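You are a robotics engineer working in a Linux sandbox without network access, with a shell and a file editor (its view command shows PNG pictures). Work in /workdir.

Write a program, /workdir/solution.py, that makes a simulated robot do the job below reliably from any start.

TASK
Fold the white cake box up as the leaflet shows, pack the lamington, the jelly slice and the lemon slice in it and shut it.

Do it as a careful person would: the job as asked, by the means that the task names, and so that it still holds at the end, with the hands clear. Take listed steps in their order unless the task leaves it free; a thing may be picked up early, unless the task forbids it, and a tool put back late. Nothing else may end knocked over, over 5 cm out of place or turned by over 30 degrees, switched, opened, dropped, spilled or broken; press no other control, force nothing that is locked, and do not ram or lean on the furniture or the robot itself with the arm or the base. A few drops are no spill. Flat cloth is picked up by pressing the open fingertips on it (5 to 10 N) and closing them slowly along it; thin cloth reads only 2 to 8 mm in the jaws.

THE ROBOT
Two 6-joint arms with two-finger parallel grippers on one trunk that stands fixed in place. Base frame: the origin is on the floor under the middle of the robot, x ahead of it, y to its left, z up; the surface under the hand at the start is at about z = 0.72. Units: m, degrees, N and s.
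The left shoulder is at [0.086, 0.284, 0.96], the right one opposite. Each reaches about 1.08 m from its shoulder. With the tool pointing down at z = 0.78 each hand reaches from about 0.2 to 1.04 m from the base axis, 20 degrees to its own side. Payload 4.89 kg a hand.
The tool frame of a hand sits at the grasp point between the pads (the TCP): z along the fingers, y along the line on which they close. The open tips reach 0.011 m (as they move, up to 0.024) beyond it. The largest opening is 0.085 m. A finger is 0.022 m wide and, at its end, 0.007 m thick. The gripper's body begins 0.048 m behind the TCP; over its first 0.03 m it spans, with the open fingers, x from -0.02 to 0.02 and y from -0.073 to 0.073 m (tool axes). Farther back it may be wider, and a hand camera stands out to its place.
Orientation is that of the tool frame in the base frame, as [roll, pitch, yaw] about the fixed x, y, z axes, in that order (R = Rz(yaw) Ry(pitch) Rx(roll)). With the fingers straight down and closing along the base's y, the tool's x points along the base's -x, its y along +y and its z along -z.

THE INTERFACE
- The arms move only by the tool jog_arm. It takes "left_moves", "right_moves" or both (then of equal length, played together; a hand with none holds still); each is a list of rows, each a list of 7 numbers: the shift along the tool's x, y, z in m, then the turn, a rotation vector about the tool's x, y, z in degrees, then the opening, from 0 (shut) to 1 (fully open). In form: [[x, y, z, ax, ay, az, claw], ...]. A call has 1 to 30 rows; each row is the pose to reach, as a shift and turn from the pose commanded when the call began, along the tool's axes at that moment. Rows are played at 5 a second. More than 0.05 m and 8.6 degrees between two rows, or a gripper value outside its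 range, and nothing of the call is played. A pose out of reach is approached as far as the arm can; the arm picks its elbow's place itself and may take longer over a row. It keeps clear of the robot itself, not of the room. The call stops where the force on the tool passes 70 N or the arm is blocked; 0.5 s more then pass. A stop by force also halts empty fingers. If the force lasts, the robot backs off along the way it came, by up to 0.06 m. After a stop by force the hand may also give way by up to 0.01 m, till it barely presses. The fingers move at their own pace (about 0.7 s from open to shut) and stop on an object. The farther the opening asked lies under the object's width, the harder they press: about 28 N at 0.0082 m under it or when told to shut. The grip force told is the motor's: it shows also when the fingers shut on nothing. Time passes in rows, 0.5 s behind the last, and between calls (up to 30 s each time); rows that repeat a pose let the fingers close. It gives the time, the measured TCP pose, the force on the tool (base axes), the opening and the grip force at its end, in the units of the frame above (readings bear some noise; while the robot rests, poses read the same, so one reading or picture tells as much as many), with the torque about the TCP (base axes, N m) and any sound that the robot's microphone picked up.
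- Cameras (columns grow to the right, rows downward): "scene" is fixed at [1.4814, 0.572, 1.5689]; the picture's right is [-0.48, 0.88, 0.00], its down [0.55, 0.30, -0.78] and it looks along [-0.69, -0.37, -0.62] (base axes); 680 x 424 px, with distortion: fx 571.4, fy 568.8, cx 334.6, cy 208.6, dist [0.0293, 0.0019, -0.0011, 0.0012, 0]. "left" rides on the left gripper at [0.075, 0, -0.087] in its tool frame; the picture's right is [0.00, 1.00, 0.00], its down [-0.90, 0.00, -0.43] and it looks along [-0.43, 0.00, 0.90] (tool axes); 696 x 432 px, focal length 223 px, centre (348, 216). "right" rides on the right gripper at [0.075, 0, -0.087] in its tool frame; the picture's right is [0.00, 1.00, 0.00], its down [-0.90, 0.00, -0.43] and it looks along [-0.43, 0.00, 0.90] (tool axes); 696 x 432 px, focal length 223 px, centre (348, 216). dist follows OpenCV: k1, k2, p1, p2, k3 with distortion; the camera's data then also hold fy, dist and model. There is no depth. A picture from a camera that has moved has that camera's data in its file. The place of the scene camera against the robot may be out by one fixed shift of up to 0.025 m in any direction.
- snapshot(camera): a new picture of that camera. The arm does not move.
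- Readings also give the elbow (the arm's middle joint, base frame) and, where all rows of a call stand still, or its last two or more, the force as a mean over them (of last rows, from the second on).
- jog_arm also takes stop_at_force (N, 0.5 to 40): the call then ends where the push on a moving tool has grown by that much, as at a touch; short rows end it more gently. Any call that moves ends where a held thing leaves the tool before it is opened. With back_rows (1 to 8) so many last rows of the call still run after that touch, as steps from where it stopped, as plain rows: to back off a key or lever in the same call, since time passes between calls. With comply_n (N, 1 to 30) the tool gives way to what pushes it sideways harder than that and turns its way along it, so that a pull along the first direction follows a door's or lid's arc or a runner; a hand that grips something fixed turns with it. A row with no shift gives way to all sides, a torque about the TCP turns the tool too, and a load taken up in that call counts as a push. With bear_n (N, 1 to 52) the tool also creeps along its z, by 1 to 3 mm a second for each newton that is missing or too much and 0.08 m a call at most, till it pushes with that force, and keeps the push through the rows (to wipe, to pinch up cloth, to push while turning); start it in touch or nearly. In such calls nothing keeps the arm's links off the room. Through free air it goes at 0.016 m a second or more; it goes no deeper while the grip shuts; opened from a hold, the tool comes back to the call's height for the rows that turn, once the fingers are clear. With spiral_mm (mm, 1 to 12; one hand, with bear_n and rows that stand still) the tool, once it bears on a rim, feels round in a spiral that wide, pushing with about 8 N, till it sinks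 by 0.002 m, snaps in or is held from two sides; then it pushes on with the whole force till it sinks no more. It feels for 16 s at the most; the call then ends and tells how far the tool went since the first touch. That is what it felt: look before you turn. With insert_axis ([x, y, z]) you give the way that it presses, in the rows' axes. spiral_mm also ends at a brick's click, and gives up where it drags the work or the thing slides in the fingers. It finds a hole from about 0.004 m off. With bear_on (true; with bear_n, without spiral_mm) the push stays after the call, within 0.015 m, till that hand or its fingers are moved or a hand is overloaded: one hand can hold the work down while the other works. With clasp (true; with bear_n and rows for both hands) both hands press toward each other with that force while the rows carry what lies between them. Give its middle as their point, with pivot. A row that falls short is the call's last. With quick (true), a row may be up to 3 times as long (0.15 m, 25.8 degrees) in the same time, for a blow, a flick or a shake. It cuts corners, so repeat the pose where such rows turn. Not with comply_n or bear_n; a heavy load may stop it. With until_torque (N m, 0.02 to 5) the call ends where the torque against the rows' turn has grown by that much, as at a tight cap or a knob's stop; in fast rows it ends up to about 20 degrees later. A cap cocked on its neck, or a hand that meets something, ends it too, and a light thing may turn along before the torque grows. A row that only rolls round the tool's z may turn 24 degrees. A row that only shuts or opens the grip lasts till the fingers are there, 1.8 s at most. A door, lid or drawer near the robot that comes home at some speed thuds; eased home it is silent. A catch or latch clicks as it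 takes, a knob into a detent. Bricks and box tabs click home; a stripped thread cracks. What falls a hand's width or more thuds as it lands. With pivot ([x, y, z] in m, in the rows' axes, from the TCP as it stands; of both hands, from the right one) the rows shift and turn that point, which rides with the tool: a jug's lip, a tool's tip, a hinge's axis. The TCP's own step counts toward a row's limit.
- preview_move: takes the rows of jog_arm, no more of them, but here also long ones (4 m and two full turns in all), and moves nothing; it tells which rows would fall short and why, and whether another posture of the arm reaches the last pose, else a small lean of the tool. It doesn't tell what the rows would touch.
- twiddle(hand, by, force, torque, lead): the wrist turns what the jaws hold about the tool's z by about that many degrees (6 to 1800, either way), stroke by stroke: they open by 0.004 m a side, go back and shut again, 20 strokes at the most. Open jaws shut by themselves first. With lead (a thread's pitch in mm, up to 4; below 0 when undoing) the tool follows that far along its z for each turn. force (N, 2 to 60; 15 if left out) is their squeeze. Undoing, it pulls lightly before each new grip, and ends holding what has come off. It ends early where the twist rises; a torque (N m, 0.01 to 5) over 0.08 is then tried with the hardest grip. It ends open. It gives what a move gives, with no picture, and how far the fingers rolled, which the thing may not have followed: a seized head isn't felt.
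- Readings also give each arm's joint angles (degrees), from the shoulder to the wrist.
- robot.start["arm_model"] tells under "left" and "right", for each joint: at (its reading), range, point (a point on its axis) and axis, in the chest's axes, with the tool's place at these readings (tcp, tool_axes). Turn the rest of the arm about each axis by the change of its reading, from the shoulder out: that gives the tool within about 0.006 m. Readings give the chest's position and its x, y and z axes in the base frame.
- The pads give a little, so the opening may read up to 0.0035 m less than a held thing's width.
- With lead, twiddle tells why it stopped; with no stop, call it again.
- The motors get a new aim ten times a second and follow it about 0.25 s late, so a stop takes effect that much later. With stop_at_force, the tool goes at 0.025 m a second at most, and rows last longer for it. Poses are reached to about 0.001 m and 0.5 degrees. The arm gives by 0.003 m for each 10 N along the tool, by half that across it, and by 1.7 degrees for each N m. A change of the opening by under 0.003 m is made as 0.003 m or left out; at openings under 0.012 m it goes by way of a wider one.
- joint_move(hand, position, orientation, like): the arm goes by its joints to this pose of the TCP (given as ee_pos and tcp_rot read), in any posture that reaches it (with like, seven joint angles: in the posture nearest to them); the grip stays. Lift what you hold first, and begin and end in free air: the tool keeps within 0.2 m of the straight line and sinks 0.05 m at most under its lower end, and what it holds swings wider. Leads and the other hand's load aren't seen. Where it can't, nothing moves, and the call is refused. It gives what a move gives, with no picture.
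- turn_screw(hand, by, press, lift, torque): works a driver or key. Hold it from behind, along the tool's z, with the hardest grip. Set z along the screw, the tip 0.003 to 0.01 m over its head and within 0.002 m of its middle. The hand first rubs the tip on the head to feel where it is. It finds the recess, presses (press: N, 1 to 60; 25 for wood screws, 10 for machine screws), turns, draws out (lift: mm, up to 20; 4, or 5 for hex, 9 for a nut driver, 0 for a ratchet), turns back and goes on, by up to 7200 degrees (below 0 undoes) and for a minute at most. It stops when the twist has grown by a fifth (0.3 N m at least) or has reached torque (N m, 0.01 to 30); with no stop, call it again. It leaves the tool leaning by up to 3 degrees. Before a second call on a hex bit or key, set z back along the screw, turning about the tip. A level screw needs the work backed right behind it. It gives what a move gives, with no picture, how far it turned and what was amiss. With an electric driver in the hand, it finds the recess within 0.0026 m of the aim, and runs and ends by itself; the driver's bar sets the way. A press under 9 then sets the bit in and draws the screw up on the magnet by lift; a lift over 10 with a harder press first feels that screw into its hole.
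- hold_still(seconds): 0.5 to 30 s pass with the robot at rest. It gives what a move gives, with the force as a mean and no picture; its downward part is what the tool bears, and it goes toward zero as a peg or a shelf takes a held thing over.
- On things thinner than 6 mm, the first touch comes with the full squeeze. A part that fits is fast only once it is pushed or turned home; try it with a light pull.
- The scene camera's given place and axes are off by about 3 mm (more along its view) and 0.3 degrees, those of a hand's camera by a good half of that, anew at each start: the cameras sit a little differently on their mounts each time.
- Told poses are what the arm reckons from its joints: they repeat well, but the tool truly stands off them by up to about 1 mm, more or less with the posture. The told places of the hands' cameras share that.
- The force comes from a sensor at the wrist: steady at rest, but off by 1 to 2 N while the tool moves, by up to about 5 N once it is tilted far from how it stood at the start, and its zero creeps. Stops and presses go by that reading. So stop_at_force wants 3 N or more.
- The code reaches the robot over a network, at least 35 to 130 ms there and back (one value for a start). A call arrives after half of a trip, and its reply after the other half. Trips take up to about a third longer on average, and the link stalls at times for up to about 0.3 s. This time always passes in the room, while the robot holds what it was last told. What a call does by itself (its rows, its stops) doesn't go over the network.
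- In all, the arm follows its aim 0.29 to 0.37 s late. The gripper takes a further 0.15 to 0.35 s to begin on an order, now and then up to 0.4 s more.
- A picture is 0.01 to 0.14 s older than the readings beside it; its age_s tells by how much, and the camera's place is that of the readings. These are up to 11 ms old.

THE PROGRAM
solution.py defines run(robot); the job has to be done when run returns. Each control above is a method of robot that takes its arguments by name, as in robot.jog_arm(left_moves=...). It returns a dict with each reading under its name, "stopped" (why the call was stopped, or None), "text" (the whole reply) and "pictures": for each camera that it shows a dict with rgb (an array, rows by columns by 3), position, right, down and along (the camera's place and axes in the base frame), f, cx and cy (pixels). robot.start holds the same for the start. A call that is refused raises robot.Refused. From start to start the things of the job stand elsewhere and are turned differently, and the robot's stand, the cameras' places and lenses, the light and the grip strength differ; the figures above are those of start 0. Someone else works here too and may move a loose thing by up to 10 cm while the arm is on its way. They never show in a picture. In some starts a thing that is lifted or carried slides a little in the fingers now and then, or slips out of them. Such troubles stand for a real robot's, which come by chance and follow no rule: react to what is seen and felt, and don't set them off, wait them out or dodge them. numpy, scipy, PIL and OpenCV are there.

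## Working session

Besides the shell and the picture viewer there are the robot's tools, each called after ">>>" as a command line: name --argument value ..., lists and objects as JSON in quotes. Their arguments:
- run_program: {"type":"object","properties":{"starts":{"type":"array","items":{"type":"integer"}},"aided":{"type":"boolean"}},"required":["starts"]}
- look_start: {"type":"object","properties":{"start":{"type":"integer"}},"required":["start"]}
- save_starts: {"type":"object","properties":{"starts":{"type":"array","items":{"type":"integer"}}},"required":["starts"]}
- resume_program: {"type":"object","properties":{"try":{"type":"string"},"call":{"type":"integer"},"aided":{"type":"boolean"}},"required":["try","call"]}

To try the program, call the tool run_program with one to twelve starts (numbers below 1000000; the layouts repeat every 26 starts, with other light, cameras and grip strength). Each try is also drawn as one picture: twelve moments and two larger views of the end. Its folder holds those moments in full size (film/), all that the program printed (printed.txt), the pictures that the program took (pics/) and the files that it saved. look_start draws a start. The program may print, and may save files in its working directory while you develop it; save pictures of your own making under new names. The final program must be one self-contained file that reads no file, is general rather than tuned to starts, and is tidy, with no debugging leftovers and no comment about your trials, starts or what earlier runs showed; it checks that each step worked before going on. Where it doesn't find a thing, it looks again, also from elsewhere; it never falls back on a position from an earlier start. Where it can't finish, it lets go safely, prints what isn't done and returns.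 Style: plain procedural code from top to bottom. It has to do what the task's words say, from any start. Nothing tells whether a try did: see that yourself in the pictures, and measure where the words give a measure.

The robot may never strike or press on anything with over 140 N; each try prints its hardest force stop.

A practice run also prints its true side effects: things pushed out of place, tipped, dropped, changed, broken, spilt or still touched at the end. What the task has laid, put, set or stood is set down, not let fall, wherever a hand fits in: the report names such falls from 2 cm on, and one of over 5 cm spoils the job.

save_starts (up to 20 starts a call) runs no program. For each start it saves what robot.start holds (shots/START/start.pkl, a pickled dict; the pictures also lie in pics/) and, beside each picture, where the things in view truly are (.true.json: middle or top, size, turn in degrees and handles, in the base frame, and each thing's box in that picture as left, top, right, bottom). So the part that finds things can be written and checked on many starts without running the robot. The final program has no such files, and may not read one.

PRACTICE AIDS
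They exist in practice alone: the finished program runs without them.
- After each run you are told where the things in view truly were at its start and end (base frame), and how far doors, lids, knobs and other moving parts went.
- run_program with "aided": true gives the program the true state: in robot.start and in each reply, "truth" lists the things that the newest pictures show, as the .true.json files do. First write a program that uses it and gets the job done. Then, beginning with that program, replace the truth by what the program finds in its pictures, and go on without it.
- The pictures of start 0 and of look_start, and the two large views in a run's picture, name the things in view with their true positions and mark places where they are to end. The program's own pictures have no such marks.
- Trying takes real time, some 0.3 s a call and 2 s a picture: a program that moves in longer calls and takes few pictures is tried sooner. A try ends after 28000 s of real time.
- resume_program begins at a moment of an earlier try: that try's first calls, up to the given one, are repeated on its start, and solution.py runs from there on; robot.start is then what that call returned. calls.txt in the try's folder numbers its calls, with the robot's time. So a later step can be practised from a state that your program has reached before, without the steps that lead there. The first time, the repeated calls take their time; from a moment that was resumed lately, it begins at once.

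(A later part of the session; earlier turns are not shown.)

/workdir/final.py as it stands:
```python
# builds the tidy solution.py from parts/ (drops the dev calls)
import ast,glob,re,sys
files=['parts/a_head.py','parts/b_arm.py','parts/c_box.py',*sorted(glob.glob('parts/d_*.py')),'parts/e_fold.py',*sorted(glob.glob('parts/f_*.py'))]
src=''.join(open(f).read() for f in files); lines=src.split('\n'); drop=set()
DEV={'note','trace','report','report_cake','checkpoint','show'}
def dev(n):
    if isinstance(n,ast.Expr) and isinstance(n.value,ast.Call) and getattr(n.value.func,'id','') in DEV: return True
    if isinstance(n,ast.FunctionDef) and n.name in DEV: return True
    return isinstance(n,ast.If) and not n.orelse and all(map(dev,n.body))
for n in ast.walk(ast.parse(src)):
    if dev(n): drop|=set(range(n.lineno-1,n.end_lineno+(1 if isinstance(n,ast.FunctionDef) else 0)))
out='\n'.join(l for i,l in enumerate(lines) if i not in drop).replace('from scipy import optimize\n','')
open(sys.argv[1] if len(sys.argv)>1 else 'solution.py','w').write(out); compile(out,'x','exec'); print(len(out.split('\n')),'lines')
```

```bash
cd /workdir && python3 final.py && python3 tmp/lint.py solution.py | grep -v shadows; cp solution.py tmp/final_v3.py; sed -n 1,420p solution.py
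```

```text
2050 lines
unused top {'_', 'run'}
unused in roll_job {'name'}
unused in shutting_job {'name'}
S only stored set() only loaded set()
unused fields set()
"""Fold the cake box as its leaflet shows, pack the three cakes and shut the lid.

Lengths are in mm and angles in degrees, except where the robot's own metres are converted.
The box frame has its origin on the table under the middle of the box's floor, X toward the
front wall, Y to the left of that and Z up.  A pose of a hand is the 7-vector
[x, y, z, yaw, lean_x, lean_y, grip] in the base frame: the TCP, the bearing of the side that
carries the camera, the lean of the wrist away from the vertical, and the opening (0 to 1).
"""
import itertools
import re
from types import SimpleNamespace

import cv2
import numpy as np
from scipy.spatial import cKDTree
from scipy.spatial.transform import Rotation

HANDS = ("left", "right")
CAMERAS = (*HANDS, "scene")
UP = np.array([0.0, 0.0, 1.0])

# The blank.
CARD = 3.0          # thickness
HALF_X = 86.5       # floor, middle to the creases of the front and back walls
HALF_Y = 81.5       # floor, middle to the creases of the sides
WALL = 53.0         # height of the walls
EAR_X = 83.0        # middle of a side to the crease of an ear
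TOP = 6.8           # width of the front wall's top
INNER = 50.0        # inner wall without its tabs
LID = 163.0
LID_HALF = 77.0
WING = 44.0
FLAP = 43.0
NOSE_X = -HALF_X - WALL - LID   # crease of the flap in the flat blank

S = SimpleNamespace()   # what the program knows of the robot and the table


class Failed(Exception):
    """A step that could not be done."""


class Loose(Failed):
    """A move that the robot broke off, since it no longer felt what the fingers held."""


# ---------------------------------------------------------------- geometry

def sind(angle):
    return np.sin(np.radians(angle))


def cosd(angle):
    return np.cos(np.radians(angle))


def heading(angle):
    """The level unit vector with this bearing."""
    return np.array([cosd(angle), sind(angle), 0.0])


def bearing(vector):
    return np.degrees(np.arctan2(vector[1], vector[0]))


def turn_about(axis, angle):
    return cv2.Rodrigues(np.asarray(axis, float) * np.radians(angle))[0]


def to_base(points, place=None):
    """Points of the box frame (or of the frame at place = x, y, yaw) in the base frame."""
    x, y, yaw = S.box if place is None else place
    return np.asarray(points, float) @ turn_about(UP, yaw).T + [x, y, S.table]


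def to_box(points, place=None):
    x, y, yaw = S.box if place is None else place
    return (np.asarray(points, float) - [x, y, S.table]) @ turn_about(UP, yaw)


def other(hand):
    return HANDS[1 - HANDS.index(hand)]


def tool_axes(poses):
    """The rotation matrix of the tool for one pose or many."""
    poses = np.asarray(poses, float)
    axes = [turn_about((-lean_y, lean_x, 0), 1) @ turn_about(UP, yaw) * [1, -1, -1]
            for yaw, lean_x, lean_y in poses.reshape(-1, 7)[:, 3:6]]
    return np.reshape(axes, (*poses.shape[:-1], 3, 3))


def tip_reach(grip):
    """How far the fingertips stand beyond the TCP at this opening."""
    return np.interp(grip, [0, 0.25, 0.5, 0.75, 1], [24, 23.6, 21.6, 17.6, 11])


def pose_at(point, yaw, lean=(0, 0, 0), grip=0.0, part=(0, 0), place=None):
    """The pose that puts the fingertips on a point (or many such); point, yaw and lean are in the box frame.

    part is the spot of the fingertips that is meant, along the tool's x and y from their middle.
    """
    turn = (S.box if place is None else place)[2]
    pose = np.zeros((*np.shape(yaw), 7))
    pose[..., 3], pose[..., 6] = np.add(yaw, turn), grip
    pose[..., 4:6] = (np.asarray(lean, float) @ turn_about(UP, turn).T)[..., :2]
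    pose[..., :3] = to_base(point, place) - tool_axes(pose) @ [part[0], part[1], tip_reach(grip)]
    return pose


def raised(pose, height):
    """The same pose with the TCP this high over the table, unless it is higher already."""
    pose = np.array(pose, float)
    pose[..., 2] = np.maximum(pose[..., 2], S.table + height)
    return pose


def drawn_back(pose, distance, grip=None):
    """The same pose, this far back along the fingers, and perhaps with another opening."""
    pose = np.array(pose, float)
    pose[:3] -= distance * tool_axes(pose)[:, 2]
    pose[6] = pose[6] if grip is None else grip
    return pose


def shifted(pose, old, new):
    """A pose (or many) taken along with a thing that goes from one place to another."""
    pose, turn = np.array(pose, float), new[2] - old[2]
    pose[..., :3] = to_base(to_box(pose[..., :3], old), new)
    pose[..., 3] += turn
    pose[..., 4:6] = pose[..., 4:6] @ turn_about(UP, turn)[:2, :2].T
    return pose


def apart(old, new):
    """About how far a thing's points move between two places."""
    return np.linalg.norm(np.subtract(new, old) * [1, 1, 2], axis=-1)


# ---------------------------------------------------------------- the arms' shape

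# Spheres (x, y, z, radius) in the tool frame: the fingers shut and open, then the rigid rest.
FINGERS_SHUT = np.array([[0, 2, 12, 12], [0, 4, -6, 13], [0, 15, -25, 18], [0, 28, -45, 21], [0, 42, -65, 22]], float)
FINGERS_OPEN = np.array([[0, 46, 0, 12], [0, 48, -18, 13], [0, 55, -36, 18], [0, 54, -56, 21], [0, 50, -78, 22]], float)
HAND_BODY = np.array([[0, 0, -72, 28], [0, 12, -100, 37], [0, -12, -100, 37], [0, 0, -135, 42], [0, 0, -170, 42],
                      [0, 0, -205, 42], [0, 0, -242, 50], [0, 0, -265, 50], [82, 0, -100, 27], [52, 0, -120, 18],
                      [-46, 0, -84, 27], [-46, 0, -116, 27], [-40, 0, -178, 14]], float)
STAND = (184.0, 830.0)      # a hand keeps ahead of this x or over this z, to be clear of the beam that carries the arms
FINGER_SPHERES = 2 * len(FINGERS_SHUT)
HAND_SPHERES = FINGER_SPHERES + len(HAND_BODY)


def read_arm_model(start):
    """The link lengths and the shoulder of each arm, from the robot's own model."""
    S.arm = {}
    for hand in HANDS:
        model = start["arm_model"][hand]
        point = 1000 * (np.array(model["point"]) @ np.array(start["chest axes"]) + start["chest position"])
        tcp = 1000 * (np.array(model["tcp"]) @ np.array(start["chest axes"]) + start["chest position"])
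        across = np.array(model["axis"][1]) @ np.array(start["chest axes"])
        offsets = (point - point[0]) @ across
        flat = point - np.outer(offsets, across)
        wrist = np.array(model["axis"][5]) @ np.array(start["chest axes"])
        neck = abs((point[6] - point[5]) @ wrist)
        centre = point[5] + wrist * ((point[6] - point[5]) @ wrist)
        S.arm[hand] = SimpleNamespace(
            base=point[0], offsets=offsets, neck=neck, tool=np.linalg.norm(tcp - centre),
            upper=np.linalg.norm(flat[3] - flat[1]), fore=np.linalg.norm(flat[4] - flat[3]))


def arm_spheres(hand, poses):
    """Spheres that cover the arm at each pose, the wrist's roll, and the reach that is left."""
    arm = S.arm[hand]
    poses = np.atleast_2d(poses)
    axes = tool_axes(poses)
    x, z = axes[:, :, 0], axes[:, :, 2]
    centre = poses[:, :3] - arm.tool * z
    span = centre - arm.base
    radius = np.maximum(np.hypot(span[:, 0], span[:, 1]), 1.2 * abs(arm.offsets[5]))
    swing = np.arctan2(span[:, 1], span[:, 0]) - np.arcsin(arm.offsets[5] / radius)
    ahead = np.stack([np.cos(swing), np.sin(swing), 0 * swing], 1)
    across = np.cross(UP, ahead)
    neck = np.cross(z, across)
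    neck /= np.linalg.norm(neck, axis=1, keepdims=True)
    knuckle = centre - arm.neck * neck
    wrist = knuckle + (arm.offsets[4] - arm.offsets[5]) * across
    roll = np.degrees(np.arctan2(np.sum(np.cross(neck, x) * z, 1), -np.sum(neck * x, 1)))
    out, high = np.sum((wrist - arm.base) * ahead, 1), wrist[:, 2] - arm.base[2]
    stretch = np.hypot(out, high)
    rise = np.arctan2(high, out) + np.arccos(np.clip(
        (arm.upper ** 2 + stretch ** 2 - arm.fore ** 2) / (2 * arm.upper * stretch), -1, 1))
    elbow = arm.base + arm.upper * (np.cos(rise)[:, None] * ahead + np.sin(rise)[:, None] * UP)
    grip = poses[:, 6, None, None]
    fingers = FINGERS_SHUT * (1 - grip) + FINGERS_OPEN * grip
    local = np.concatenate([fingers, fingers * [1, -1, 1, 1], np.broadcast_to(HAND_BODY, (len(poses), *HAND_BODY.shape))], 1)
    centres = [poses[:, None, :3] + np.einsum("nij,nkj->nki", axes, local[:, :, :3])]
    radii = list(local[0, :, 3])
    outward = np.sign(arm.offsets[4] - arm.offsets[5]) * across
    for a, b, count, size in ((centre, knuckle - 20 * neck, 4, 52), (knuckle, wrist + 20 * outward, 5, 53),
                              (wrist, elbow + arm.offsets[3] * across, 9, 55),
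                              (elbow + arm.offsets[1] * across, arm.base + arm.offsets[1] * across, 7, 72)):
        share = np.linspace(0, 1, count)[None, :, None]
        centres.append(a[:, None] * (1 - share) + b[:, None] * share)
        radii += [size] * count
    spare = np.minimum(arm.upper + arm.fore - stretch, stretch - 180)
    return SimpleNamespace(centres=np.concatenate(centres, 1), radii=np.array(radii), roll=roll,
                           spare=spare, swing=np.degrees(swing))


def unwound(hand, path):
    """The path with its yaw written so that plain interpolation keeps the wrist's roll in range."""
    path = np.array(path, float, ndmin=2)
    arm = arm_spheres(hand, path)
    path[:, 3] += 360 * np.round((arm.swing + 180 + arm.roll - path[:, 3]) / 360)
    return path


def room_clearance(arm, touched=()):
    """At each pose, the room of an arm from its limits and the things about; fingers that are down need table under them."""
    tips = arm.centres[:, [0, len(FINGERS_SHUT)]]
    room = [4 * (171 - np.abs(arm.roll)), arm.spare - 8,
            (arm.centres[:, FINGER_SPHERES:, 2] - arm.radii[FINGER_SPHERES:]).min(1) - S.table - 10,
            ((arm.centres[..., ::2] - STAND).max(2) - arm.radii)[:, :HAND_SPHERES].min(1),
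            np.where(tips[..., 2] < S.table + 20, on_table(tips) - 10, 100).min(1)]
    return np.min(room + [clearance(arm, tree) for name, tree in S.obstacles.items() if name not in touched], 0)


def path_clearance(arm):
    """The same along a path, on which the wrist cannot roll through its stop."""
    return np.where(np.abs(np.diff(arm.roll, prepend=arm.roll[0])) > 180, -100.0, room_clearance(arm))


def clearance(arm, tree, first=0):
    """At each pose, the room between an arm (from this sphere on) and the points of a search tree."""
    if tree is None:
        return np.full(len(arm.centres), 100.0)
    distance = tree.query(arm.centres[:, first:], distance_upper_bound=100)[0]
    return (np.minimum(distance, 100) - arm.radii[first:]).min(1)


def mutual_clearance(one, two):
    """At each pose, the room between two arms; one of them may stand still."""
    distance = np.linalg.norm(one.centres[:, :, None] - two.centres[:, None], axis=3)
    return (distance - one.radii[:, None] - two.radii).min((1, 2))


def filled(path, step=25.0, turn=12.0):
    """The path with poses put in, so that no two lie farther apart than this."""
    path = np.array(path, float, ndmin=2)
    rows = [path[0]]
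    for a, b in zip(path, path[1:]):
        count = int(np.ceil(max(np.linalg.norm(b[:3] - a[:3]) / step, np.linalg.norm(b[3:6] - a[3:6]) / turn, 1)))
        rows += [a + (b - a) * k / count for k in range(1, count + 1)]
    return np.array(rows)


# ---------------------------------------------------------------- moving

def measured_pose(hand):
    axes = Rotation.from_euler("xyz", S.last[hand + "_tcp_rot"], degrees=True).as_matrix()
    hinge = np.cross(UP, -axes[:, 2])
    tilt = np.degrees(np.arctan2(np.linalg.norm(hinge), -axes[2, 2]))
    hinge /= max(np.linalg.norm(hinge), 1e-9)
    yaw = bearing(turn_about(hinge, -tilt) @ axes[:, 0])
    position = 1000 * np.array(S.last[hand + "_ee_pos"]) + S.offsets[hand]
    return unwound(hand, [*position, yaw, hinge[1] * tilt, -hinge[0] * tilt, S.pose[hand][6]])[0]


def fingertip(hand, part=(0, 0)):
    """Where the fingertips are, in the box frame."""
    pose = measured_pose(hand)
    return to_box(pose[:3] + tool_axes(pose) @ [part[0], part[1], tip_reach(pose[6])])


def gap_of(hand):
    return 1000 * S.last[hand + "_width"]


def force(hand):
    """The force on the tool, in the axes of the box."""
    return np.array(S.last[hand + "_force"]) @ turn_about(UP, S.box[2])


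def play(rows, **options):
    """Play rows of poses, given for one hand or both; tell why the robot stopped, if it did, and note in which row."""
    count = max(len(poses) for poses in rows.values())
    rows = {hand: np.array([*poses, *[poses[-1]] * (count - len(poses))]) for hand, poses in rows.items()}
    for chunk in np.array_split(np.arange(count), int(np.ceil(count / 30))):
        moves = {}
        for hand, poses in rows.items():
            axes = tool_axes(S.pose[hand])
            shifts = (poses[chunk, :3] - S.pose[hand][:3]) @ axes / 1000
            turns = Rotation.from_matrix(axes.T @ tool_axes(poses[chunk])).as_rotvec(degrees=True)
            moves[hand + "_moves"] = np.column_stack([shifts, turns, np.clip(poses[chunk, 6], 0, 1)]).tolist()
        try:
            S.last = S.robot.jog_arm(**moves, **options)
        except S.robot.Refused as refusal:
            raise Failed(f"a move was refused: {refusal}")
        stopped = S.last["stopped"]
        row = re.search(r"row (\d+)", stopped or "")
        S.row = chunk[:int(row[1])][-1] if row else chunk[-1]
        for hand, poses in rows.items():
            S.pose[hand] = poses[S.row].copy()
            if stopped or "bear_n" in options:
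                S.pose[hand] = measured_pose(hand)
        short = [hand for hand in rows if f"{hand} hand out of reach" in S.last["text"]]
        for hand in short:
            if np.linalg.norm(measured_pose(hand)[:3] - S.pose[hand][:3]) > 2:
                S.pose[hand], stopped = measured_pose(hand), stopped or "out of reach"
        if stopped:
            return stopped
    return None


def glide_rows(start, goal, speed):
    """Rows from start to goal (for any number of hands) that speed up and slow down gently."""
    need = max(max(np.linalg.norm(goal[hand][:3] - start[hand][:3]) / speed,
                   np.linalg.norm(goal[hand][3:6] - start[hand][3:6]) / 8.0) for hand in goal)
    ramp = np.array([0.2, 0.5, 0.8])
    for count in itertools.count(2):
        pace = np.minimum(np.r_[ramp, np.ones(count)][:count], np.r_[ramp, np.ones(count)][:count][::-1])
        if pace.sum() >= need:
            break
    share = (np.cumsum(pace) / pace.sum())[:, None]
    return {hand: start[hand] * (1 - share) + goal[hand] * share for hand in goal}


def glide(legs, speed=42.0):
    """Move through free air, in straight legs; each leg gives the goal of one hand or both."""
    hands = [hand for hand in HANDS if any(hand in leg for leg in legs)]
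    now = {hand: S.pose[hand] for hand in hands}
    calls = [{hand: [] for hand in hands}]
    for leg in legs:
        goal = {hand: unwound(hand, leg[hand])[0] if hand in leg else now[hand] for hand in hands}
        if all(np.abs(goal[hand] - now[hand]).max() < 0.01 for hand in hands):
            continue
        rows = glide_rows(now, goal, speed)
        if len(calls[-1][hands[0]]) + len(rows[hands[0]]) > 30:
            calls.append({hand: [] for hand in hands})
        for hand in hands:
            calls[-1][hand] += list(rows[hand])
        now = goal
    for rows in calls:
        stopped = hands and rows[hands[0]] and play(rows)
        if stopped:
            raise (Loose if "left the tool" in stopped else Failed)("a hand was stopped on its way: " + stopped)


def stroke(hand, path, step=5.0, **options):
    """Follow a path of poses at an even, slow pace; card that turns between the fingers is no reason to stop."""
    rows = filled([S.pose[hand], *unwound(hand, path)], step, 7.0)[1:]
    for _ in range(8):
        stopped = play({hand: rows}, **options)
        if not stopped or "left the tool" not in stopped:
            break
        rows = filled([S.pose[hand], *rows[S.row:]], step, 7.0)[1:]
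    if stopped and "stop_at_force" not in options:
        raise Failed("a hand was stopped at work: " + stopped)
    return stopped


def resync(hands=HANDS):
    """In free air: take over the measured pose where a push has left the commanded one unknown."""
    for hand in hands:
        pose = measured_pose(hand)
        if np.linalg.norm(pose[:3] - S.pose[hand][:3]) > 1.5 or np.linalg.norm(pose[3:6] - S.pose[hand][3:6]) > 0.8:
            S.pose[hand] = pose


def arms_along(start, legs):
    """The spheres of both arms all along a route."""
    now, poses = dict(start), {hand: [] for hand in HANDS}
    for leg in legs:
        goal = {**now, **leg}
        count = 1 + max(len(filled([now[hand], goal[hand]])) for hand in HANDS)
        for hand in HANDS:
            poses[hand] += list(np.linspace(now[hand], goal[hand], count))
        now = goal
    return [arm_spheres(hand, np.array(poses[hand])) for hand in HANDS]


def route_dip(start, legs, margin=20.0):
    """How much tighter than the margin a route gets, apart from leaving a tight start or nearing a tight end."""
    arms, card = arms_along(start, legs), standing_card()
    room = np.minimum([mutual_clearance(*arms), *(path_clearance(arm) for arm in arms),
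                       *(clearance(arm, card) + 10 for arm in arms)], margin)
    level = np.minimum(np.maximum.accumulate(room, 1), np.maximum.accumulate(room[:, ::-1], 1)[:, ::-1])
    return (level - room).max()


def parked(hand, height=330.0):
    """A pose high up on the hand's own side, out of the other's way."""
    side = np.sign(S.arm[hand].base[1])
    return unwound(hand, [520, side * 330, S.table + height, 180, 0, 0, S.pose[hand][6]])[0]


def overhead(hand, pose, height):
    """The pose raised to this height, and drawn toward the shoulder where it would be out of reach up there."""
    pose = raised(pose, height)
    short = 30 - arm_spheres(hand, pose).spare[0]
    if short > 0 and pose[0] > 450:
        pose[:3] += 1.1 * short * heading(bearing(S.arm[hand].base - pose[:3]))
    return pose


def routes(start, goals, low):
    """Ways to these goals, the low and simple ones first; a hand without a goal stays where it is."""
    for height in (*low, S.over, S.over + 100, max(S.over + 150, 380)):
        lifted = {hand: overhead(hand, start[hand], height) for hand in goals}
        above = {hand: overhead(hand, goals[hand], height) for hand in goals}
        yield [lifted, above, goals]
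        for a, b in (HANDS, HANDS[::-1]) if len(goals) == 2 else ():
            yield [lifted, {a: above[a]}, {b: above[b]}, goals]


def stagings(goals):
    """Orders in which to reach these goals: at once, one hand after the other, or by way of the parking places."""
    yield [goals]
    for count in range(len(goals) + 1):
        for aside, order in itertools.product(itertools.permutations(goals, count), itertools.permutations(goals)):
```

>>> run_program --starts '[120,123,124,125,127,129,130,131,132,133,134,138]' --aided false

```text
start 120: the program ran to its end; ended at 930 s after 386 calls; force stops 0; side effects: none; picture: runs/052_start120/film.png
truly, at the start (base frame, m): white cake box middle [0.671, 0.044, 0.721], turned 60.0 degrees; lamington middle [0.856, 0.181, 0.743], turned -84.0 degrees; white cake box inside top [0.669, 0.044, 0.723], turned 60.0 degrees; jelly slice middle [0.93, 0.184, 0.742], turned -91.0 degrees; lemon slice middle [1.005, 0.186, 0.742], turned -86.0 degrees; cake box leaflet middle [0.631, -0.282, 0.853], turned 177.0 degrees; white cake box left side middle [0.616, -0.05, 0.721], turned to -0.0 degrees (shut 90.0, open 0.0); white cake box left front ear middle [0.713, -0.106, 0.721], turned to -0.0 degrees (shut 90.0, open 0.0); white cake box left back ear middle [0.519, 0.007, 0.721], turned to 0.0 degrees (shut 90.0, open 0.0); white cake box right lid wing middle [0.526, 0.241, 0.721], turned to 0.0 degrees (shut 90.0, open 0.0); white cake box right back ear middle [0.628, 0.194, 0.721], turned to 0.0 degrees (shut 90.0, open 0.0); white cake box front wall middle [0.769, -0.014, 0.721], turned to -0.0 degrees (shut 90.0, open 0.0); white cake box wall top middle [0.794, -0.029, 0.721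], turned to -0.0 degrees (shut 90.0, open 0.0); white cake box back wall middle [0.573, 0.101, 0.721], turned to -0.0 degrees (shut 90.0, open 0.0); white cake box inner wall middle [0.82, -0.044, 0.721], turned to -0.0 degrees (shut 90.0, open 0.0); white cake box left lid wing middle [0.428, 0.073, 0.721], turned to 0.0 degrees (shut 90.0, open 0.0)
truly, at the end (base frame, m): lamington middle [0.634, -0.033, 0.736], turned 165.0 degrees; jelly slice middle [0.654, 0.031, 0.735], turned 75.0 degrees; lemon slice middle [0.595, 0.047, 0.735], turned 75.0 degrees; cake box leaflet middle [0.631, -0.282, 0.853], turned 177.0 degrees; white cake box left side middle [0.595, -0.076, 0.748], turned to 89.6 degrees (shut 90.0, open 0.0); white cake box left lid wing middle [0.592, -0.069, 0.751], turned to 92.3 degrees (shut 90.0, open 0.0); white cake box right lid wing middle [0.633, 0.077, 0.751], turned to 92.6 degrees (shut 90.0, open 0.0); white cake box right side middle [0.639, 0.082, 0.748], turned to 89.6 degrees (shut 90.0, open 0.0); white cake box back wall middle [0.533, 0.026, 0.748], turned to 87.9 degrees (shut 90.0, open 0.0); white cake box left back ear middle [0.523, -0.025, 0.748], turned to 89.5 degrees (shut 90.0, open 0.0); white cake box lid middle [0.61, 0.005, 0.772], turned to 94.0 degrees (shut 90.0, open 0.0)
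truly, parts that move: white cake box left side turns from 90 (shut) to 0 (open) degrees: -0 at the start, -0 to 144.5 on the way, 89.6 at the end; white cake box left front ear turns from 90 (shut) to 0 (open) degrees: -0 at the start, -23 to 153 on the way, 89.6 at the end; white cake box left back ear turns from 90 (shut) to 0 (open) degrees: 0 at the start, -22.9 to 160.7 on the way, 89.5 at the end; white cake box right lid wing turns from 90 (shut) to 0 (open) degrees: 0 at the start, 0 to 159.8 on the way, 92.6 at the end; white cake box right back ear turns from 90 (shut) to 0 (open) degrees: 0 at the start, -25 to 158.6 on the way, 89.5 at the end; white cake box front wall turns from 90 (shut) to 0 (open) degrees: -0 at the start, -0 to 90.5 on the way, 89.5 at the end; white cake box wall top turns from 90 (shut) to 0 (open) degrees: -0 at the start, -0 to 143.3 on the way, 88.3 at the end; white cake box back wall turns from 90 (shut) to 0 (open) degrees: -0 at the start, -0.1 to 90.5 on the way, 87.9 at the end
The box is folded, packed and shut.

start 123: the program ran to its end; ended at 910 s after 381 calls; force stops 0; side effects: none; picture: runs/052_start123/film.png
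truly, at the start (base frame, m): white cake box middle [0.765, -0.241, 0.721], turned 135.0 degrees; lamington middle [0.863, 0.081, 0.743], turned -17.0 degrees; white cake box inside top [0.764, -0.242, 0.723], turned 135.0 degrees; jelly slice middle [0.89, 0.151, 0.742], turned -24.0 degrees; lemon slice middle [0.917, 0.221, 0.742], turned -19.0 degrees; white cake box right lid wing middle [0.537, -0.331, 0.721], turned to 0.0 degrees (shut 90.0, open 0.0); white cake box lid middle [0.609, -0.397, 0.721], turned to 0.0 degrees (shut 90.0, open 0.0); white cake box right back ear middle [0.609, -0.244, 0.721], turned to 0.0 degrees (shut 90.0, open 0.0); white cake box back wall middle [0.685, -0.321, 0.721], turned to -0.0 degrees (shut 90.0, open 0.0); white cake box lid flap middle [0.536, -0.47, 0.721], turned to 0.0 degrees (shut 90.0, open 0.0); white cake box left lid wing middle [0.675, -0.469, 0.721], turned to 0.0 degrees (shut 90.0, open 0.0); white cake box right side middle [0.689, -0.164, 0.721], turned to -0.0 degrees (shut 90.0, open 0.0); white cake box left back ear middle [0.762, -0.397, 0.721], turned to 0.0 degrees (shut 90.0, open 0.0); white cake box left side middle [0.842, -0.318, 0.721], turned to -0.0 degrees (shut 90.0, open 0.0); white cake box right front ear middle [0.769, -0.085, 0.721], turned to -0.0 degrees (shut 90.0, open 0.0); white cake box front wall middle [0.846, -0.161, 0.721], turned to -0.0 degrees (shut 90.0, open 0.0)
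truly, at the end (base frame, m): white cake box middle [0.616, -0.04, 0.721], turned -164.0 degrees; lamington middle [0.588, -0.051, 0.736], turned 106.0 degrees; white cake box inside top [0.616, -0.041, 0.723], turned -164.0 degrees; jelly slice middle [0.66, -0.062, 0.735], turned 17.0 degrees; lemon slice middle [0.638, -0.003, 0.735], turned -163.0 degrees; white cake box right back ear middle [0.589, -0.135, 0.748], turned to 89.5 degrees (shut 90.0, open 0.0); white cake box back wall middle [0.641, -0.124, 0.748], turned to 87.6 degrees (shut 90.0, open 0.0); white cake box right lid wing middle [0.544, -0.065, 0.754], turned to 91.7 degrees (shut 90.0, open 0.0); white cake box right side middle [0.538, -0.063, 0.748], turned to 89.4 degrees (shut 90.0, open 0.0); white cake box wall top middle [0.592, 0.04, 0.775], turned to 85.5 degrees (shut 90.0, open 0.0); white cake box lid middle [0.618, -0.047, 0.774], turned to 92.4 degrees (shut 90.0, open 0.0); white cake box front wall middle [0.592, 0.044, 0.748], turned to 89.5 degrees (shut 90.0, open 0.0); white cake box inner wall middle [0.593, 0.037, 0.749], turned to 94.9 degrees (shut 90.0, open 0.0)
truly, parts that move: white cake box right lid wing turns from 90 (shut) to 0 (open) degrees: 0 at the start, 0 to 157.9 on the way, 91.7 at the end; white cake box lid turns from 90 (shut) to 0 (open) degrees: 0 at the start, -0.3 to 92.4 on the way, 92.4 at the end; white cake box right back ear turns from 90 (shut) to 0 (open) degrees: 0 at the start, -24.4 to 161.1 on the way, 89.5 at the end; white cake box back wall turns from 90 (shut) to 0 (open) degrees: -0 at the start, -0.1 to 88.6 on the way, 87.6 at the end; white cake box lid flap turns from 90 (shut) to 0 (open) degrees: 0 at the start, 0 to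 117.3 on the way, 86.1 at the end; white cake box left lid wing turns from 90 (shut) to 0 (open) degrees: 0 at the start, 0 to 156.6 on the way, 90.9 at the end; white cake box right side turns from 90 (shut) to 0 (open) degrees: -0 at the start, -0 to 145.1 on the way, 89.4 at the end; white cake box left back ear turns from 90 (shut) to 0 (open) degrees: 0 at the start, -23.2 to 159.1 on the way, 89.5 at the end
The box is folded, packed and shut.

start 124: the program ran to its end; ended at 904 s after 397 calls; force stops 0; side effects: jelly slice broken; lemon slice broken; picture: runs/052_start124/film.png
truly, at the start (base frame, m): white cake box middle [0.582, 0.028, 0.721], turned 23.0 degrees; lamington middle [0.963, 0.08, 0.743], turned 133.0 degrees; white cake box inside top [0.581, 0.03, 0.723], turned 23.0 degrees; jelly slice middle [0.905, 0.032, 0.742], turned 126.0 degrees; lemon slice middle [0.847, -0.016, 0.742], turned 131.0 degrees; white cake box left front ear middle [0.527, -0.118, 0.721], turned to -0.0 degrees (shut 90.0, open 0.0); white cake box inner wall middle [0.65, -0.13, 0.721], turned to -0.0 degrees (shut 90.0, open 0.0); white cake box wall top middle [0.639, -0.103, 0.721], turned to -0.0 degrees (shut 90.0, open 0.0); cake box leaflet middle [0.769, -0.249, 0.853], turned -164.0 degrees; white cake box front wall middle [0.627, -0.076, 0.721], turned to -0.0 degrees (shut 90.0, open 0.0); white cake box right lid wing middle [0.582, 0.273, 0.721], turned to 0.0 degrees (shut 90.0, open 0.0); white cake box right back ear middle [0.636, 0.174, 0.721], turned to 0.0 degrees (shut 90.0, open 0.0); white cake box left side middle [0.482, -0.015, 0.721], turned to -0.0 degrees (shut 90.0, open 0.0); white cake box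 lid middle [0.494, 0.231, 0.721], turned to 0.0 degrees (shut 90.0, open 0.0); white cake box back wall middle [0.537, 0.132, 0.721], turned to -0.0 degrees (shut 90.0, open 0.0); white cake box lid flap middle [0.453, 0.326, 0.721], turned to 0.0 degrees (shut 90.0, open 0.0)
truly, at the end (base frame, m): white cake box middle [0.551, 0.036, 0.721], turned -23.0 degrees; lamington middle [0.563, 0.001, 0.736], turned 157.0 degrees; white cake box inside top [0.552, 0.038, 0.723], turned -23.0 degrees; jelly slice middle [0.592, 0.058, 0.735], turned -113.0 degrees; lemon slice middle [0.538, 0.081, 0.735], turned 67.0 degrees; cake box leaflet middle [0.769, -0.249, 0.853], turned -164.0 degrees; white cake box left back ear middle [0.536, 0.134, 0.748], turned to 89.5 degrees (shut 90.0, open 0.0); white cake box back wall middle [0.585, 0.117, 0.748], turned to 87.7 degrees (shut 90.0, open 0.0); white cake box left lid wing middle [0.483, 0.07, 0.751], turned to 92.2 degrees (shut 90.0, open 0.0); white cake box right back ear middle [0.632, 0.093, 0.748], turned to 89.5 degrees (shut 90.0, open 0.0); white cake box wall top middle [0.519, -0.04, 0.774], turned to 93.8 degrees (shut 90.0, open 0.0); white cake box lid middle [0.554, 0.043, 0.772], turned to 94.2 degrees (shut 90.0, open 0.0); white cake box left side middle [0.476, 0.068, 0.748], turned to 89.7 degrees (shut 90.0, open 0.0); white cake box front wall middle [0.518, -0.044, 0.748], turned to 89.5 degrees (shut 90.0, open 0.0); white cake box inner wall middle [0.52, -0.038, 0.748], turned to 86.7 degrees (shut 90.0, open 0.0); white cake box lid flap middle [0.522, -0.033, 0.747], turned to 84.1 degrees (shut 90.0, open 0.0)
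truly, parts that move: white cake box left front ear turns from 90 (shut) to 0 (open) degrees: -0 at the start, -26.8 to 158.1 on the way, 89.6 at the end; white cake box inner wall turns from 90 (shut) to 0 (open) degrees: -0 at the start, -0 to 100.5 on the way, 86.7 at the end; white cake box wall top turns from 90 (shut) to 0 (open) degrees: -0 at the start, -0 to 146.5 on the way, 93.8 at the end; white cake box front wall turns from 90 (shut) to 0 (open) degrees: -0 at the start, -0 to 90.5 on the way, 89.5 at the end; white cake box right lid wing turns from 90 (shut) to 0 (open) degrees: 0 at the start, 0 to 158.3 on the way, 91.7 at the end; white cake box right back ear turns from 90 (shut) to 0 (open) degrees: 0 at the start, -24.6 to 158.1 on the way, 89.5 at the end; white cake box left side turns from 90 (shut) to 0 (open) degrees: -0 at the start, -0 to 145.9 on the way, 89.7 at the end; white cake box lid turns from 90 (shut) to 0 (open) degrees: 0 at the start, -0.8 to 94.2 on the way, 94.2 at the end
The box is folded, packed and shut.

start 125: the program ran to its end; ended at 933 s after 399 calls; force stops 0; side effects: none; picture: runs/052_start125/film.png
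truly, at the start (base frame, m): white cake box middle [0.7, -0.149, 0.721], turned 164.0 degrees; lamington middle [0.798, 0.177, 0.743], turned 36.0 degrees; white cake box inside top [0.699, -0.15, 0.723], turned 164.0 degrees; jelly slice middle [0.758, 0.241, 0.742], turned 29.0 degrees; lemon slice middle [0.719, 0.305, 0.742], turned 34.0 degrees; white cake box back wall middle [0.668, -0.257, 0.721], turned to -0.0 degrees (shut 90.0, open 0.0); white cake box right back ear middle [0.564, -0.226, 0.721], turned to 0.0 degrees (shut 90.0, open 0.0); white cake box right side middle [0.596, -0.118, 0.721], turned to -0.0 degrees (shut 90.0, open 0.0); white cake box left back ear middle [0.772, -0.287, 0.721], turned to 0.0 degrees (shut 90.0, open 0.0); white cake box left side middle [0.803, -0.179, 0.721], turned to -0.0 degrees (shut 90.0, open 0.0); white cake box lid middle [0.638, -0.361, 0.721], turned to 0.0 degrees (shut 90.0, open 0.0); white cake box right lid wing middle [0.543, -0.337, 0.721], turned to 0.0 degrees (shut 90.0, open 0.0); white cake box front wall middle [0.731, -0.04, 0.721], turned to -0.0 degrees (shut 90.0, open 0.0); white cake box right front ear middle [0.627, -0.01, 0.721], turned to -0.0 degrees (shut 90.0, open 0.0); white cake box left lid wing middle [0.73, -0.392, 0.721], turned to 0.0 degrees (shut 90.0, open 0.0); white cake box wall top middle [0.74, -0.011, 0.721], turned to -0.0 degrees (shut 90.0, open 0.0)
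truly, at the end (base frame, m): white cake box inside top [0.55, -0.003, 0.723], turned 165.0 degrees; white cake box wall top middle [0.573, 0.079, 0.774], turned to 92.2 degrees (shut 90.0, open 0.0); white cake box back wall middle [0.527, -0.085, 0.748], turned to 88.2 degrees (shut 90.0, open 0.0); white cake box front wall middle [0.574, 0.083, 0.748], turned to 89.5 degrees (shut 90.0, open 0.0); white cake box inner wall middle [0.572, 0.076, 0.748], turned to 88.3 degrees (shut 90.0, open 0.0); white cake box lid flap middle [0.571, 0.072, 0.749], turned to 85.3 degrees (shut 90.0, open 0.0); small serving board middle [0.758, 0.241, 0.725], turned 32.0 degrees; white cake box lid middle [0.549, -0.007, 0.773], turned to 93.2 degrees (shut 90.0, open 0.0); white cake box right side middle [0.472, 0.021, 0.748], turned to 89.5 degrees (shut 90.0, open 0.0); white cake box right lid wing middle [0.476, 0.016, 0.752], turned to 92.0 degrees (shut 90.0, open 0.0); white cake box left lid wing middle [0.623, -0.025, 0.752], turned to 92.0 degrees (shut 90.0, open 0.0); white cake box left side middle [0.629, -0.023, 0.748], turned to 89.5 degrees (shut 90.0, open 0.0)
truly, parts that move: white cake box back wall turns from 90 (shut) to 0 (open) degrees: -0 at the start, -0.1 to 90.5 on the way, 88.2 at the end; white cake box right back ear turns from 90 (shut) to 0 (open) degrees: 0 at the start, -23.2 to 158.9 on the way, 89.5 at the end; white cake box right side turns from 90 (shut) to 0 (open) degrees: -0 at the start, -0 to 144.6 on the way, 89.5 at the end; white cake box left back ear turns from 90 (shut) to 0 (open) degrees: 0 at the start, -23.1 to 156.1 on the way, 89.5 at the end; white cake box left side turns from 90 (shut) to 0 (open) degrees: -0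 at the start, -0 to 144.6 on the way, 89.5 at the end; white cake box lid turns from 90 (shut) to 0 (open) degrees: 0 at the start, -0.5 to 93.2 on the way, 93.2 at the end; white cake box right lid wing turns from 90 (shut) to 0 (open) degrees: 0 at the start, 0 to 158.2 on the way, 92 at the end; white cake box front wall turns from 90 (shut) to 0 (open) degrees: -0 at the start, -0 to 90.3 on the way, 89.5 at the end
The box is folded, packed and shut.

start 127: the program ran to its end; ended at 946 s after 395 calls; force stops 0; side effects: none; picture: runs/052_start127/film.png
truly, at the start (base frame, m): white cake box middle [0.65, 0.108, 0.721], turned 122.0 degrees; lamington middle [0.969, 0.099, 0.743], turned -165.0 degrees; white cake box inside top [0.648, 0.107, 0.723], turned 122.0 degrees; jelly slice middle [0.984, 0.026, 0.742], turned -172.0 degrees; lemon slice middle [0.999, -0.048, 0.742], turned -167.0 degrees; cake box leaflet middle [0.638, -0.253, 0.853], turned 179.0 degrees; white cake box right side middle [0.592, 0.2, 0.721], turned to -0.0 degrees (shut 90.0, open 0.0); white cake box right back ear middle [0.497, 0.14, 0.721], turned to 0.0 degrees (shut 90.0, open 0.0); white cake box left back ear middle [0.611, -0.043, 0.721], turned to 0.0 degrees (shut 90.0, open 0.0); white cake box left lid wing middle [0.511, -0.094, 0.721], turned to 0.0 degrees (shut 90.0, open 0.0); white cake box back wall middle [0.554, 0.048, 0.721], turned to -0.0 degrees (shut 90.0, open 0.0); white cake box right front ear middle [0.688, 0.259, 0.721], turned to -0.0 degrees (shut 90.0, open 0.0); white cake box right lid wing middle [0.407, 0.072, 0.721], turned to 0.0 degrees (shut 90.0, open 0.0); white cake box left side middle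 [0.707, 0.016, 0.721], turned to -0.0 degrees (shut 90.0, open 0.0); white cake box lid middle [0.462, -0.009, 0.721], turned to 0.0 degrees (shut 90.0, open 0.0); white cake box front wall middle [0.746, 0.168, 0.721], turned to -0.0 degrees (shut 90.0, open 0.0)
truly, at the end (base frame, m): white cake box inside top [0.556, 0.005, 0.723], turned -12.0 degrees; cake box leaflet middle [0.638, -0.253, 0.853], turned 179.0 degrees; white cake box wall top middle [0.538, -0.078, 0.774], turned to 92.6 degrees (shut 90.0, open 0.0); white cake box back wall middle [0.574, 0.089, 0.748], turned to 87.9 degrees (shut 90.0, open 0.0); white cake box front wall middle [0.537, -0.082, 0.748], turned to 89.5 degrees (shut 90.0, open 0.0); white cake box inner wall middle [0.539, -0.075, 0.748], turned to 87.9 degrees (shut 90.0, open 0.0); white cake box lid flap middle [0.54, -0.071, 0.748], turned to 84.9 degrees (shut 90.0, open 0.0); dusting cloth middle [0.772, -0.512, 0.773], its own corners [[0.669, -0.405, 0.774], [0.663, -0.609, 0.773], [0.869, -0.616, 0.773], [0.875, -0.411, 0.774]], 100% lying open; white cake box lid middle [0.557, 0.01, 0.772], turned to 93.6 degrees (shut 90.0, open 0.0); white cake box left lid wing middle [0.482, 0.023, 0.752], turned to 91.9 degrees (shut 90.0, open 0.0); white cake box left side middle [0.476, 0.021, 0.748], turned to 89.5 degrees (shut 90.0, open 0.0)
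truly, parts that move: white cake box right side turns from 90 (shut) to 0 (open) degrees: -0 at the start, -0 to 146 on the way, 89.5 at the end; white cake box right back ear turns from 90 (shut) to 0 (open) degrees: 0 at the start, -27.2 to 156.1 on the way, 89.5 at the end; white cake box left back ear turns from 90 (shut) to 0 (open) degrees: 0 at the start, -21.2 to 152.7 on the way, 89.5 at the end; white cake box left lid wing turns from 90 (shut) to 0 (open) degrees: 0 at the start, 0 to 158.5 on the way, 91.9 at the end; white cake box back wall turns from 90 (shut) to 0 (open) degrees: -0 at the start, -0.1 to 88 on the way, 87.9 at the end; white cake box right front ear turns from 90 (shut) to 0 (open) degrees: -0 at the start, -27.2 to 149.4 on the way, 89.6 at the end; white cake box right lid wing turns from 90 (shut) to 0 (open) degrees: 0 at the start, 0 to 160.5 on the way, 93 at the end; white cake box left side turns from 90 (shut) to 0 (open) degrees: -0 at the start, -0 to 143.9 on the way, 89.5 at the end
The box is folded, packed and shut.

start 129: the program ran to its end; ended at 904 s after 385 calls; force stops 0; side effects: none; picture: runs/052_start129/film.png
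truly, at the start (base frame, m): white cake box middle [0.503, 0.059, 0.721], turned 123.0 degrees; lamington middle [0.952, 0.093, 0.743], turned 49.0 degrees; white cake box inside top [0.501, 0.059, 0.723], turned 123.0 degrees; jelly slice middle [0.899, 0.146, 0.742], turned 42.0 degrees; lemon slice middle [0.845, 0.199, 0.742], turned 47.0 degrees; cake box leaflet middle [0.743, -0.255, 0.853], turned -170.0 degrees; white cake box left side middle [0.561, -0.031, 0.721], turned to -0.0 degrees (shut 90.0, open 0.0); white cake box left back ear middle [0.467, -0.092, 0.721], turned to 0.0 degrees (shut 90.0, open 0.0); white cake box right front ear middle [0.538, 0.211, 0.721], turned to -0.0 degrees (shut 90.0, open 0.0); white cake box left front ear middle [0.656, 0.03, 0.721], turned to -0.0 degrees (shut 90.0, open 0.0); white cake box left lid wing middle [0.367, -0.145, 0.721], turned to 0.0 degrees (shut 90.0, open 0.0); white cake box right side middle [0.444, 0.15, 0.721], turned to -0.0 degrees (shut 90.0, open 0.0); white cake box back wall middle [0.407, -0.002, 0.721], turned to -0.0 degrees (shut 90.0, open 0.0); white cake box wall top middle [0.623, 0.137, 0.721], turned to -0.0 degrees (shut 90.0, open 0.0); white cake box inner wall middle [0.647, 0.153, 0.721], turned to -0.0 degrees (shut 90.0, open 0.0); white cake box front wall middle [0.598, 0.121, 0.721], turned to -0.0 degrees (shut 90.0, open 0.0)
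truly, at the end (base frame, m): white cake box middle [0.642, 0.003, 0.721], turned 93.0 degrees; lamington middle [0.609, -0.028, 0.736], turned -87.0 degrees; white cake box inside top [0.64, 0.003, 0.723], turned 93.0 degrees; jelly slice middle [0.675, -0.025, 0.735], turned -176.0 degrees; lemon slice middle [0.672, 0.038, 0.735], turned -177.0 degrees; cake box leaflet middle [0.743, -0.255, 0.853], turned -170.0 degrees; white cake box right lid wing middle [0.633, 0.078, 0.752], turned to 92.2 degrees (shut 90.0, open 0.0); white cake box right side middle [0.637, 0.084, 0.748], turned to 89.7 degrees (shut 90.0, open 0.0); white cake box left back ear middle [0.561, -0.055, 0.748], turned to 89.5 degrees (shut 90.0, open 0.0); white cake box left lid wing middle [0.642, -0.073, 0.752], turned to 93.3 degrees (shut 90.0, open 0.0); white cake box left side middle [0.647, -0.079, 0.748], turned to 89.5 degrees (shut 90.0, open 0.0); white cake box lid middle [0.635, 0.002, 0.773], turned to 93.5 degrees (shut 90.0, open 0.0); white cake box back wall middle [0.554, -0.003, 0.748], turned to 87.7 degrees (shut 90.0, open 0.0)
truly, parts that move: white cake box left side turns from 90 (shut) to 0 (open) degrees: -0 at the start, -0 to 146.5 on the way, 89.5 at the end; white cake box left back ear turns from 90 (shut) to 0 (open) degrees: 0 at the start, -27.9 to 158.9 on the way, 89.5 at the end; white cake box right front ear turns from 90 (shut) to 0 (open) degrees: -0 at the start, -27.9 to 152.6 on the way, 89.6 at the end; white cake box left front ear turns from 90 (shut) to 0 (open) degrees: -0 at the start, -27.9 to 152.8 on the way, 89.6 at the end; white cake box left lid wing turns from 90 (shut) to 0 (open) degrees: 0 at the start, 0 to 160.5 on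 the way, 93.3 at the end; white cake box right side turns from 90 (shut) to 0 (open) degrees: -0 at the start, -0 to 146.8 on the way, 89.7 at the end; white cake box back wall turns from 90 (shut) to 0 (open) degrees: -0 at the start, -0.3 to 90.5 on the way, 87.7 at the end; white cake box wall top turns from 90 (shut) to 0 (open) degrees: -0 at the start, -0 to 144 on the way, 88 at the end
The box is folded, packed and shut.

start 130: the program ran to its end; ended at 902 s after 389 calls; force stops 0; side effects: none; picture: runs/052_start130/film.png
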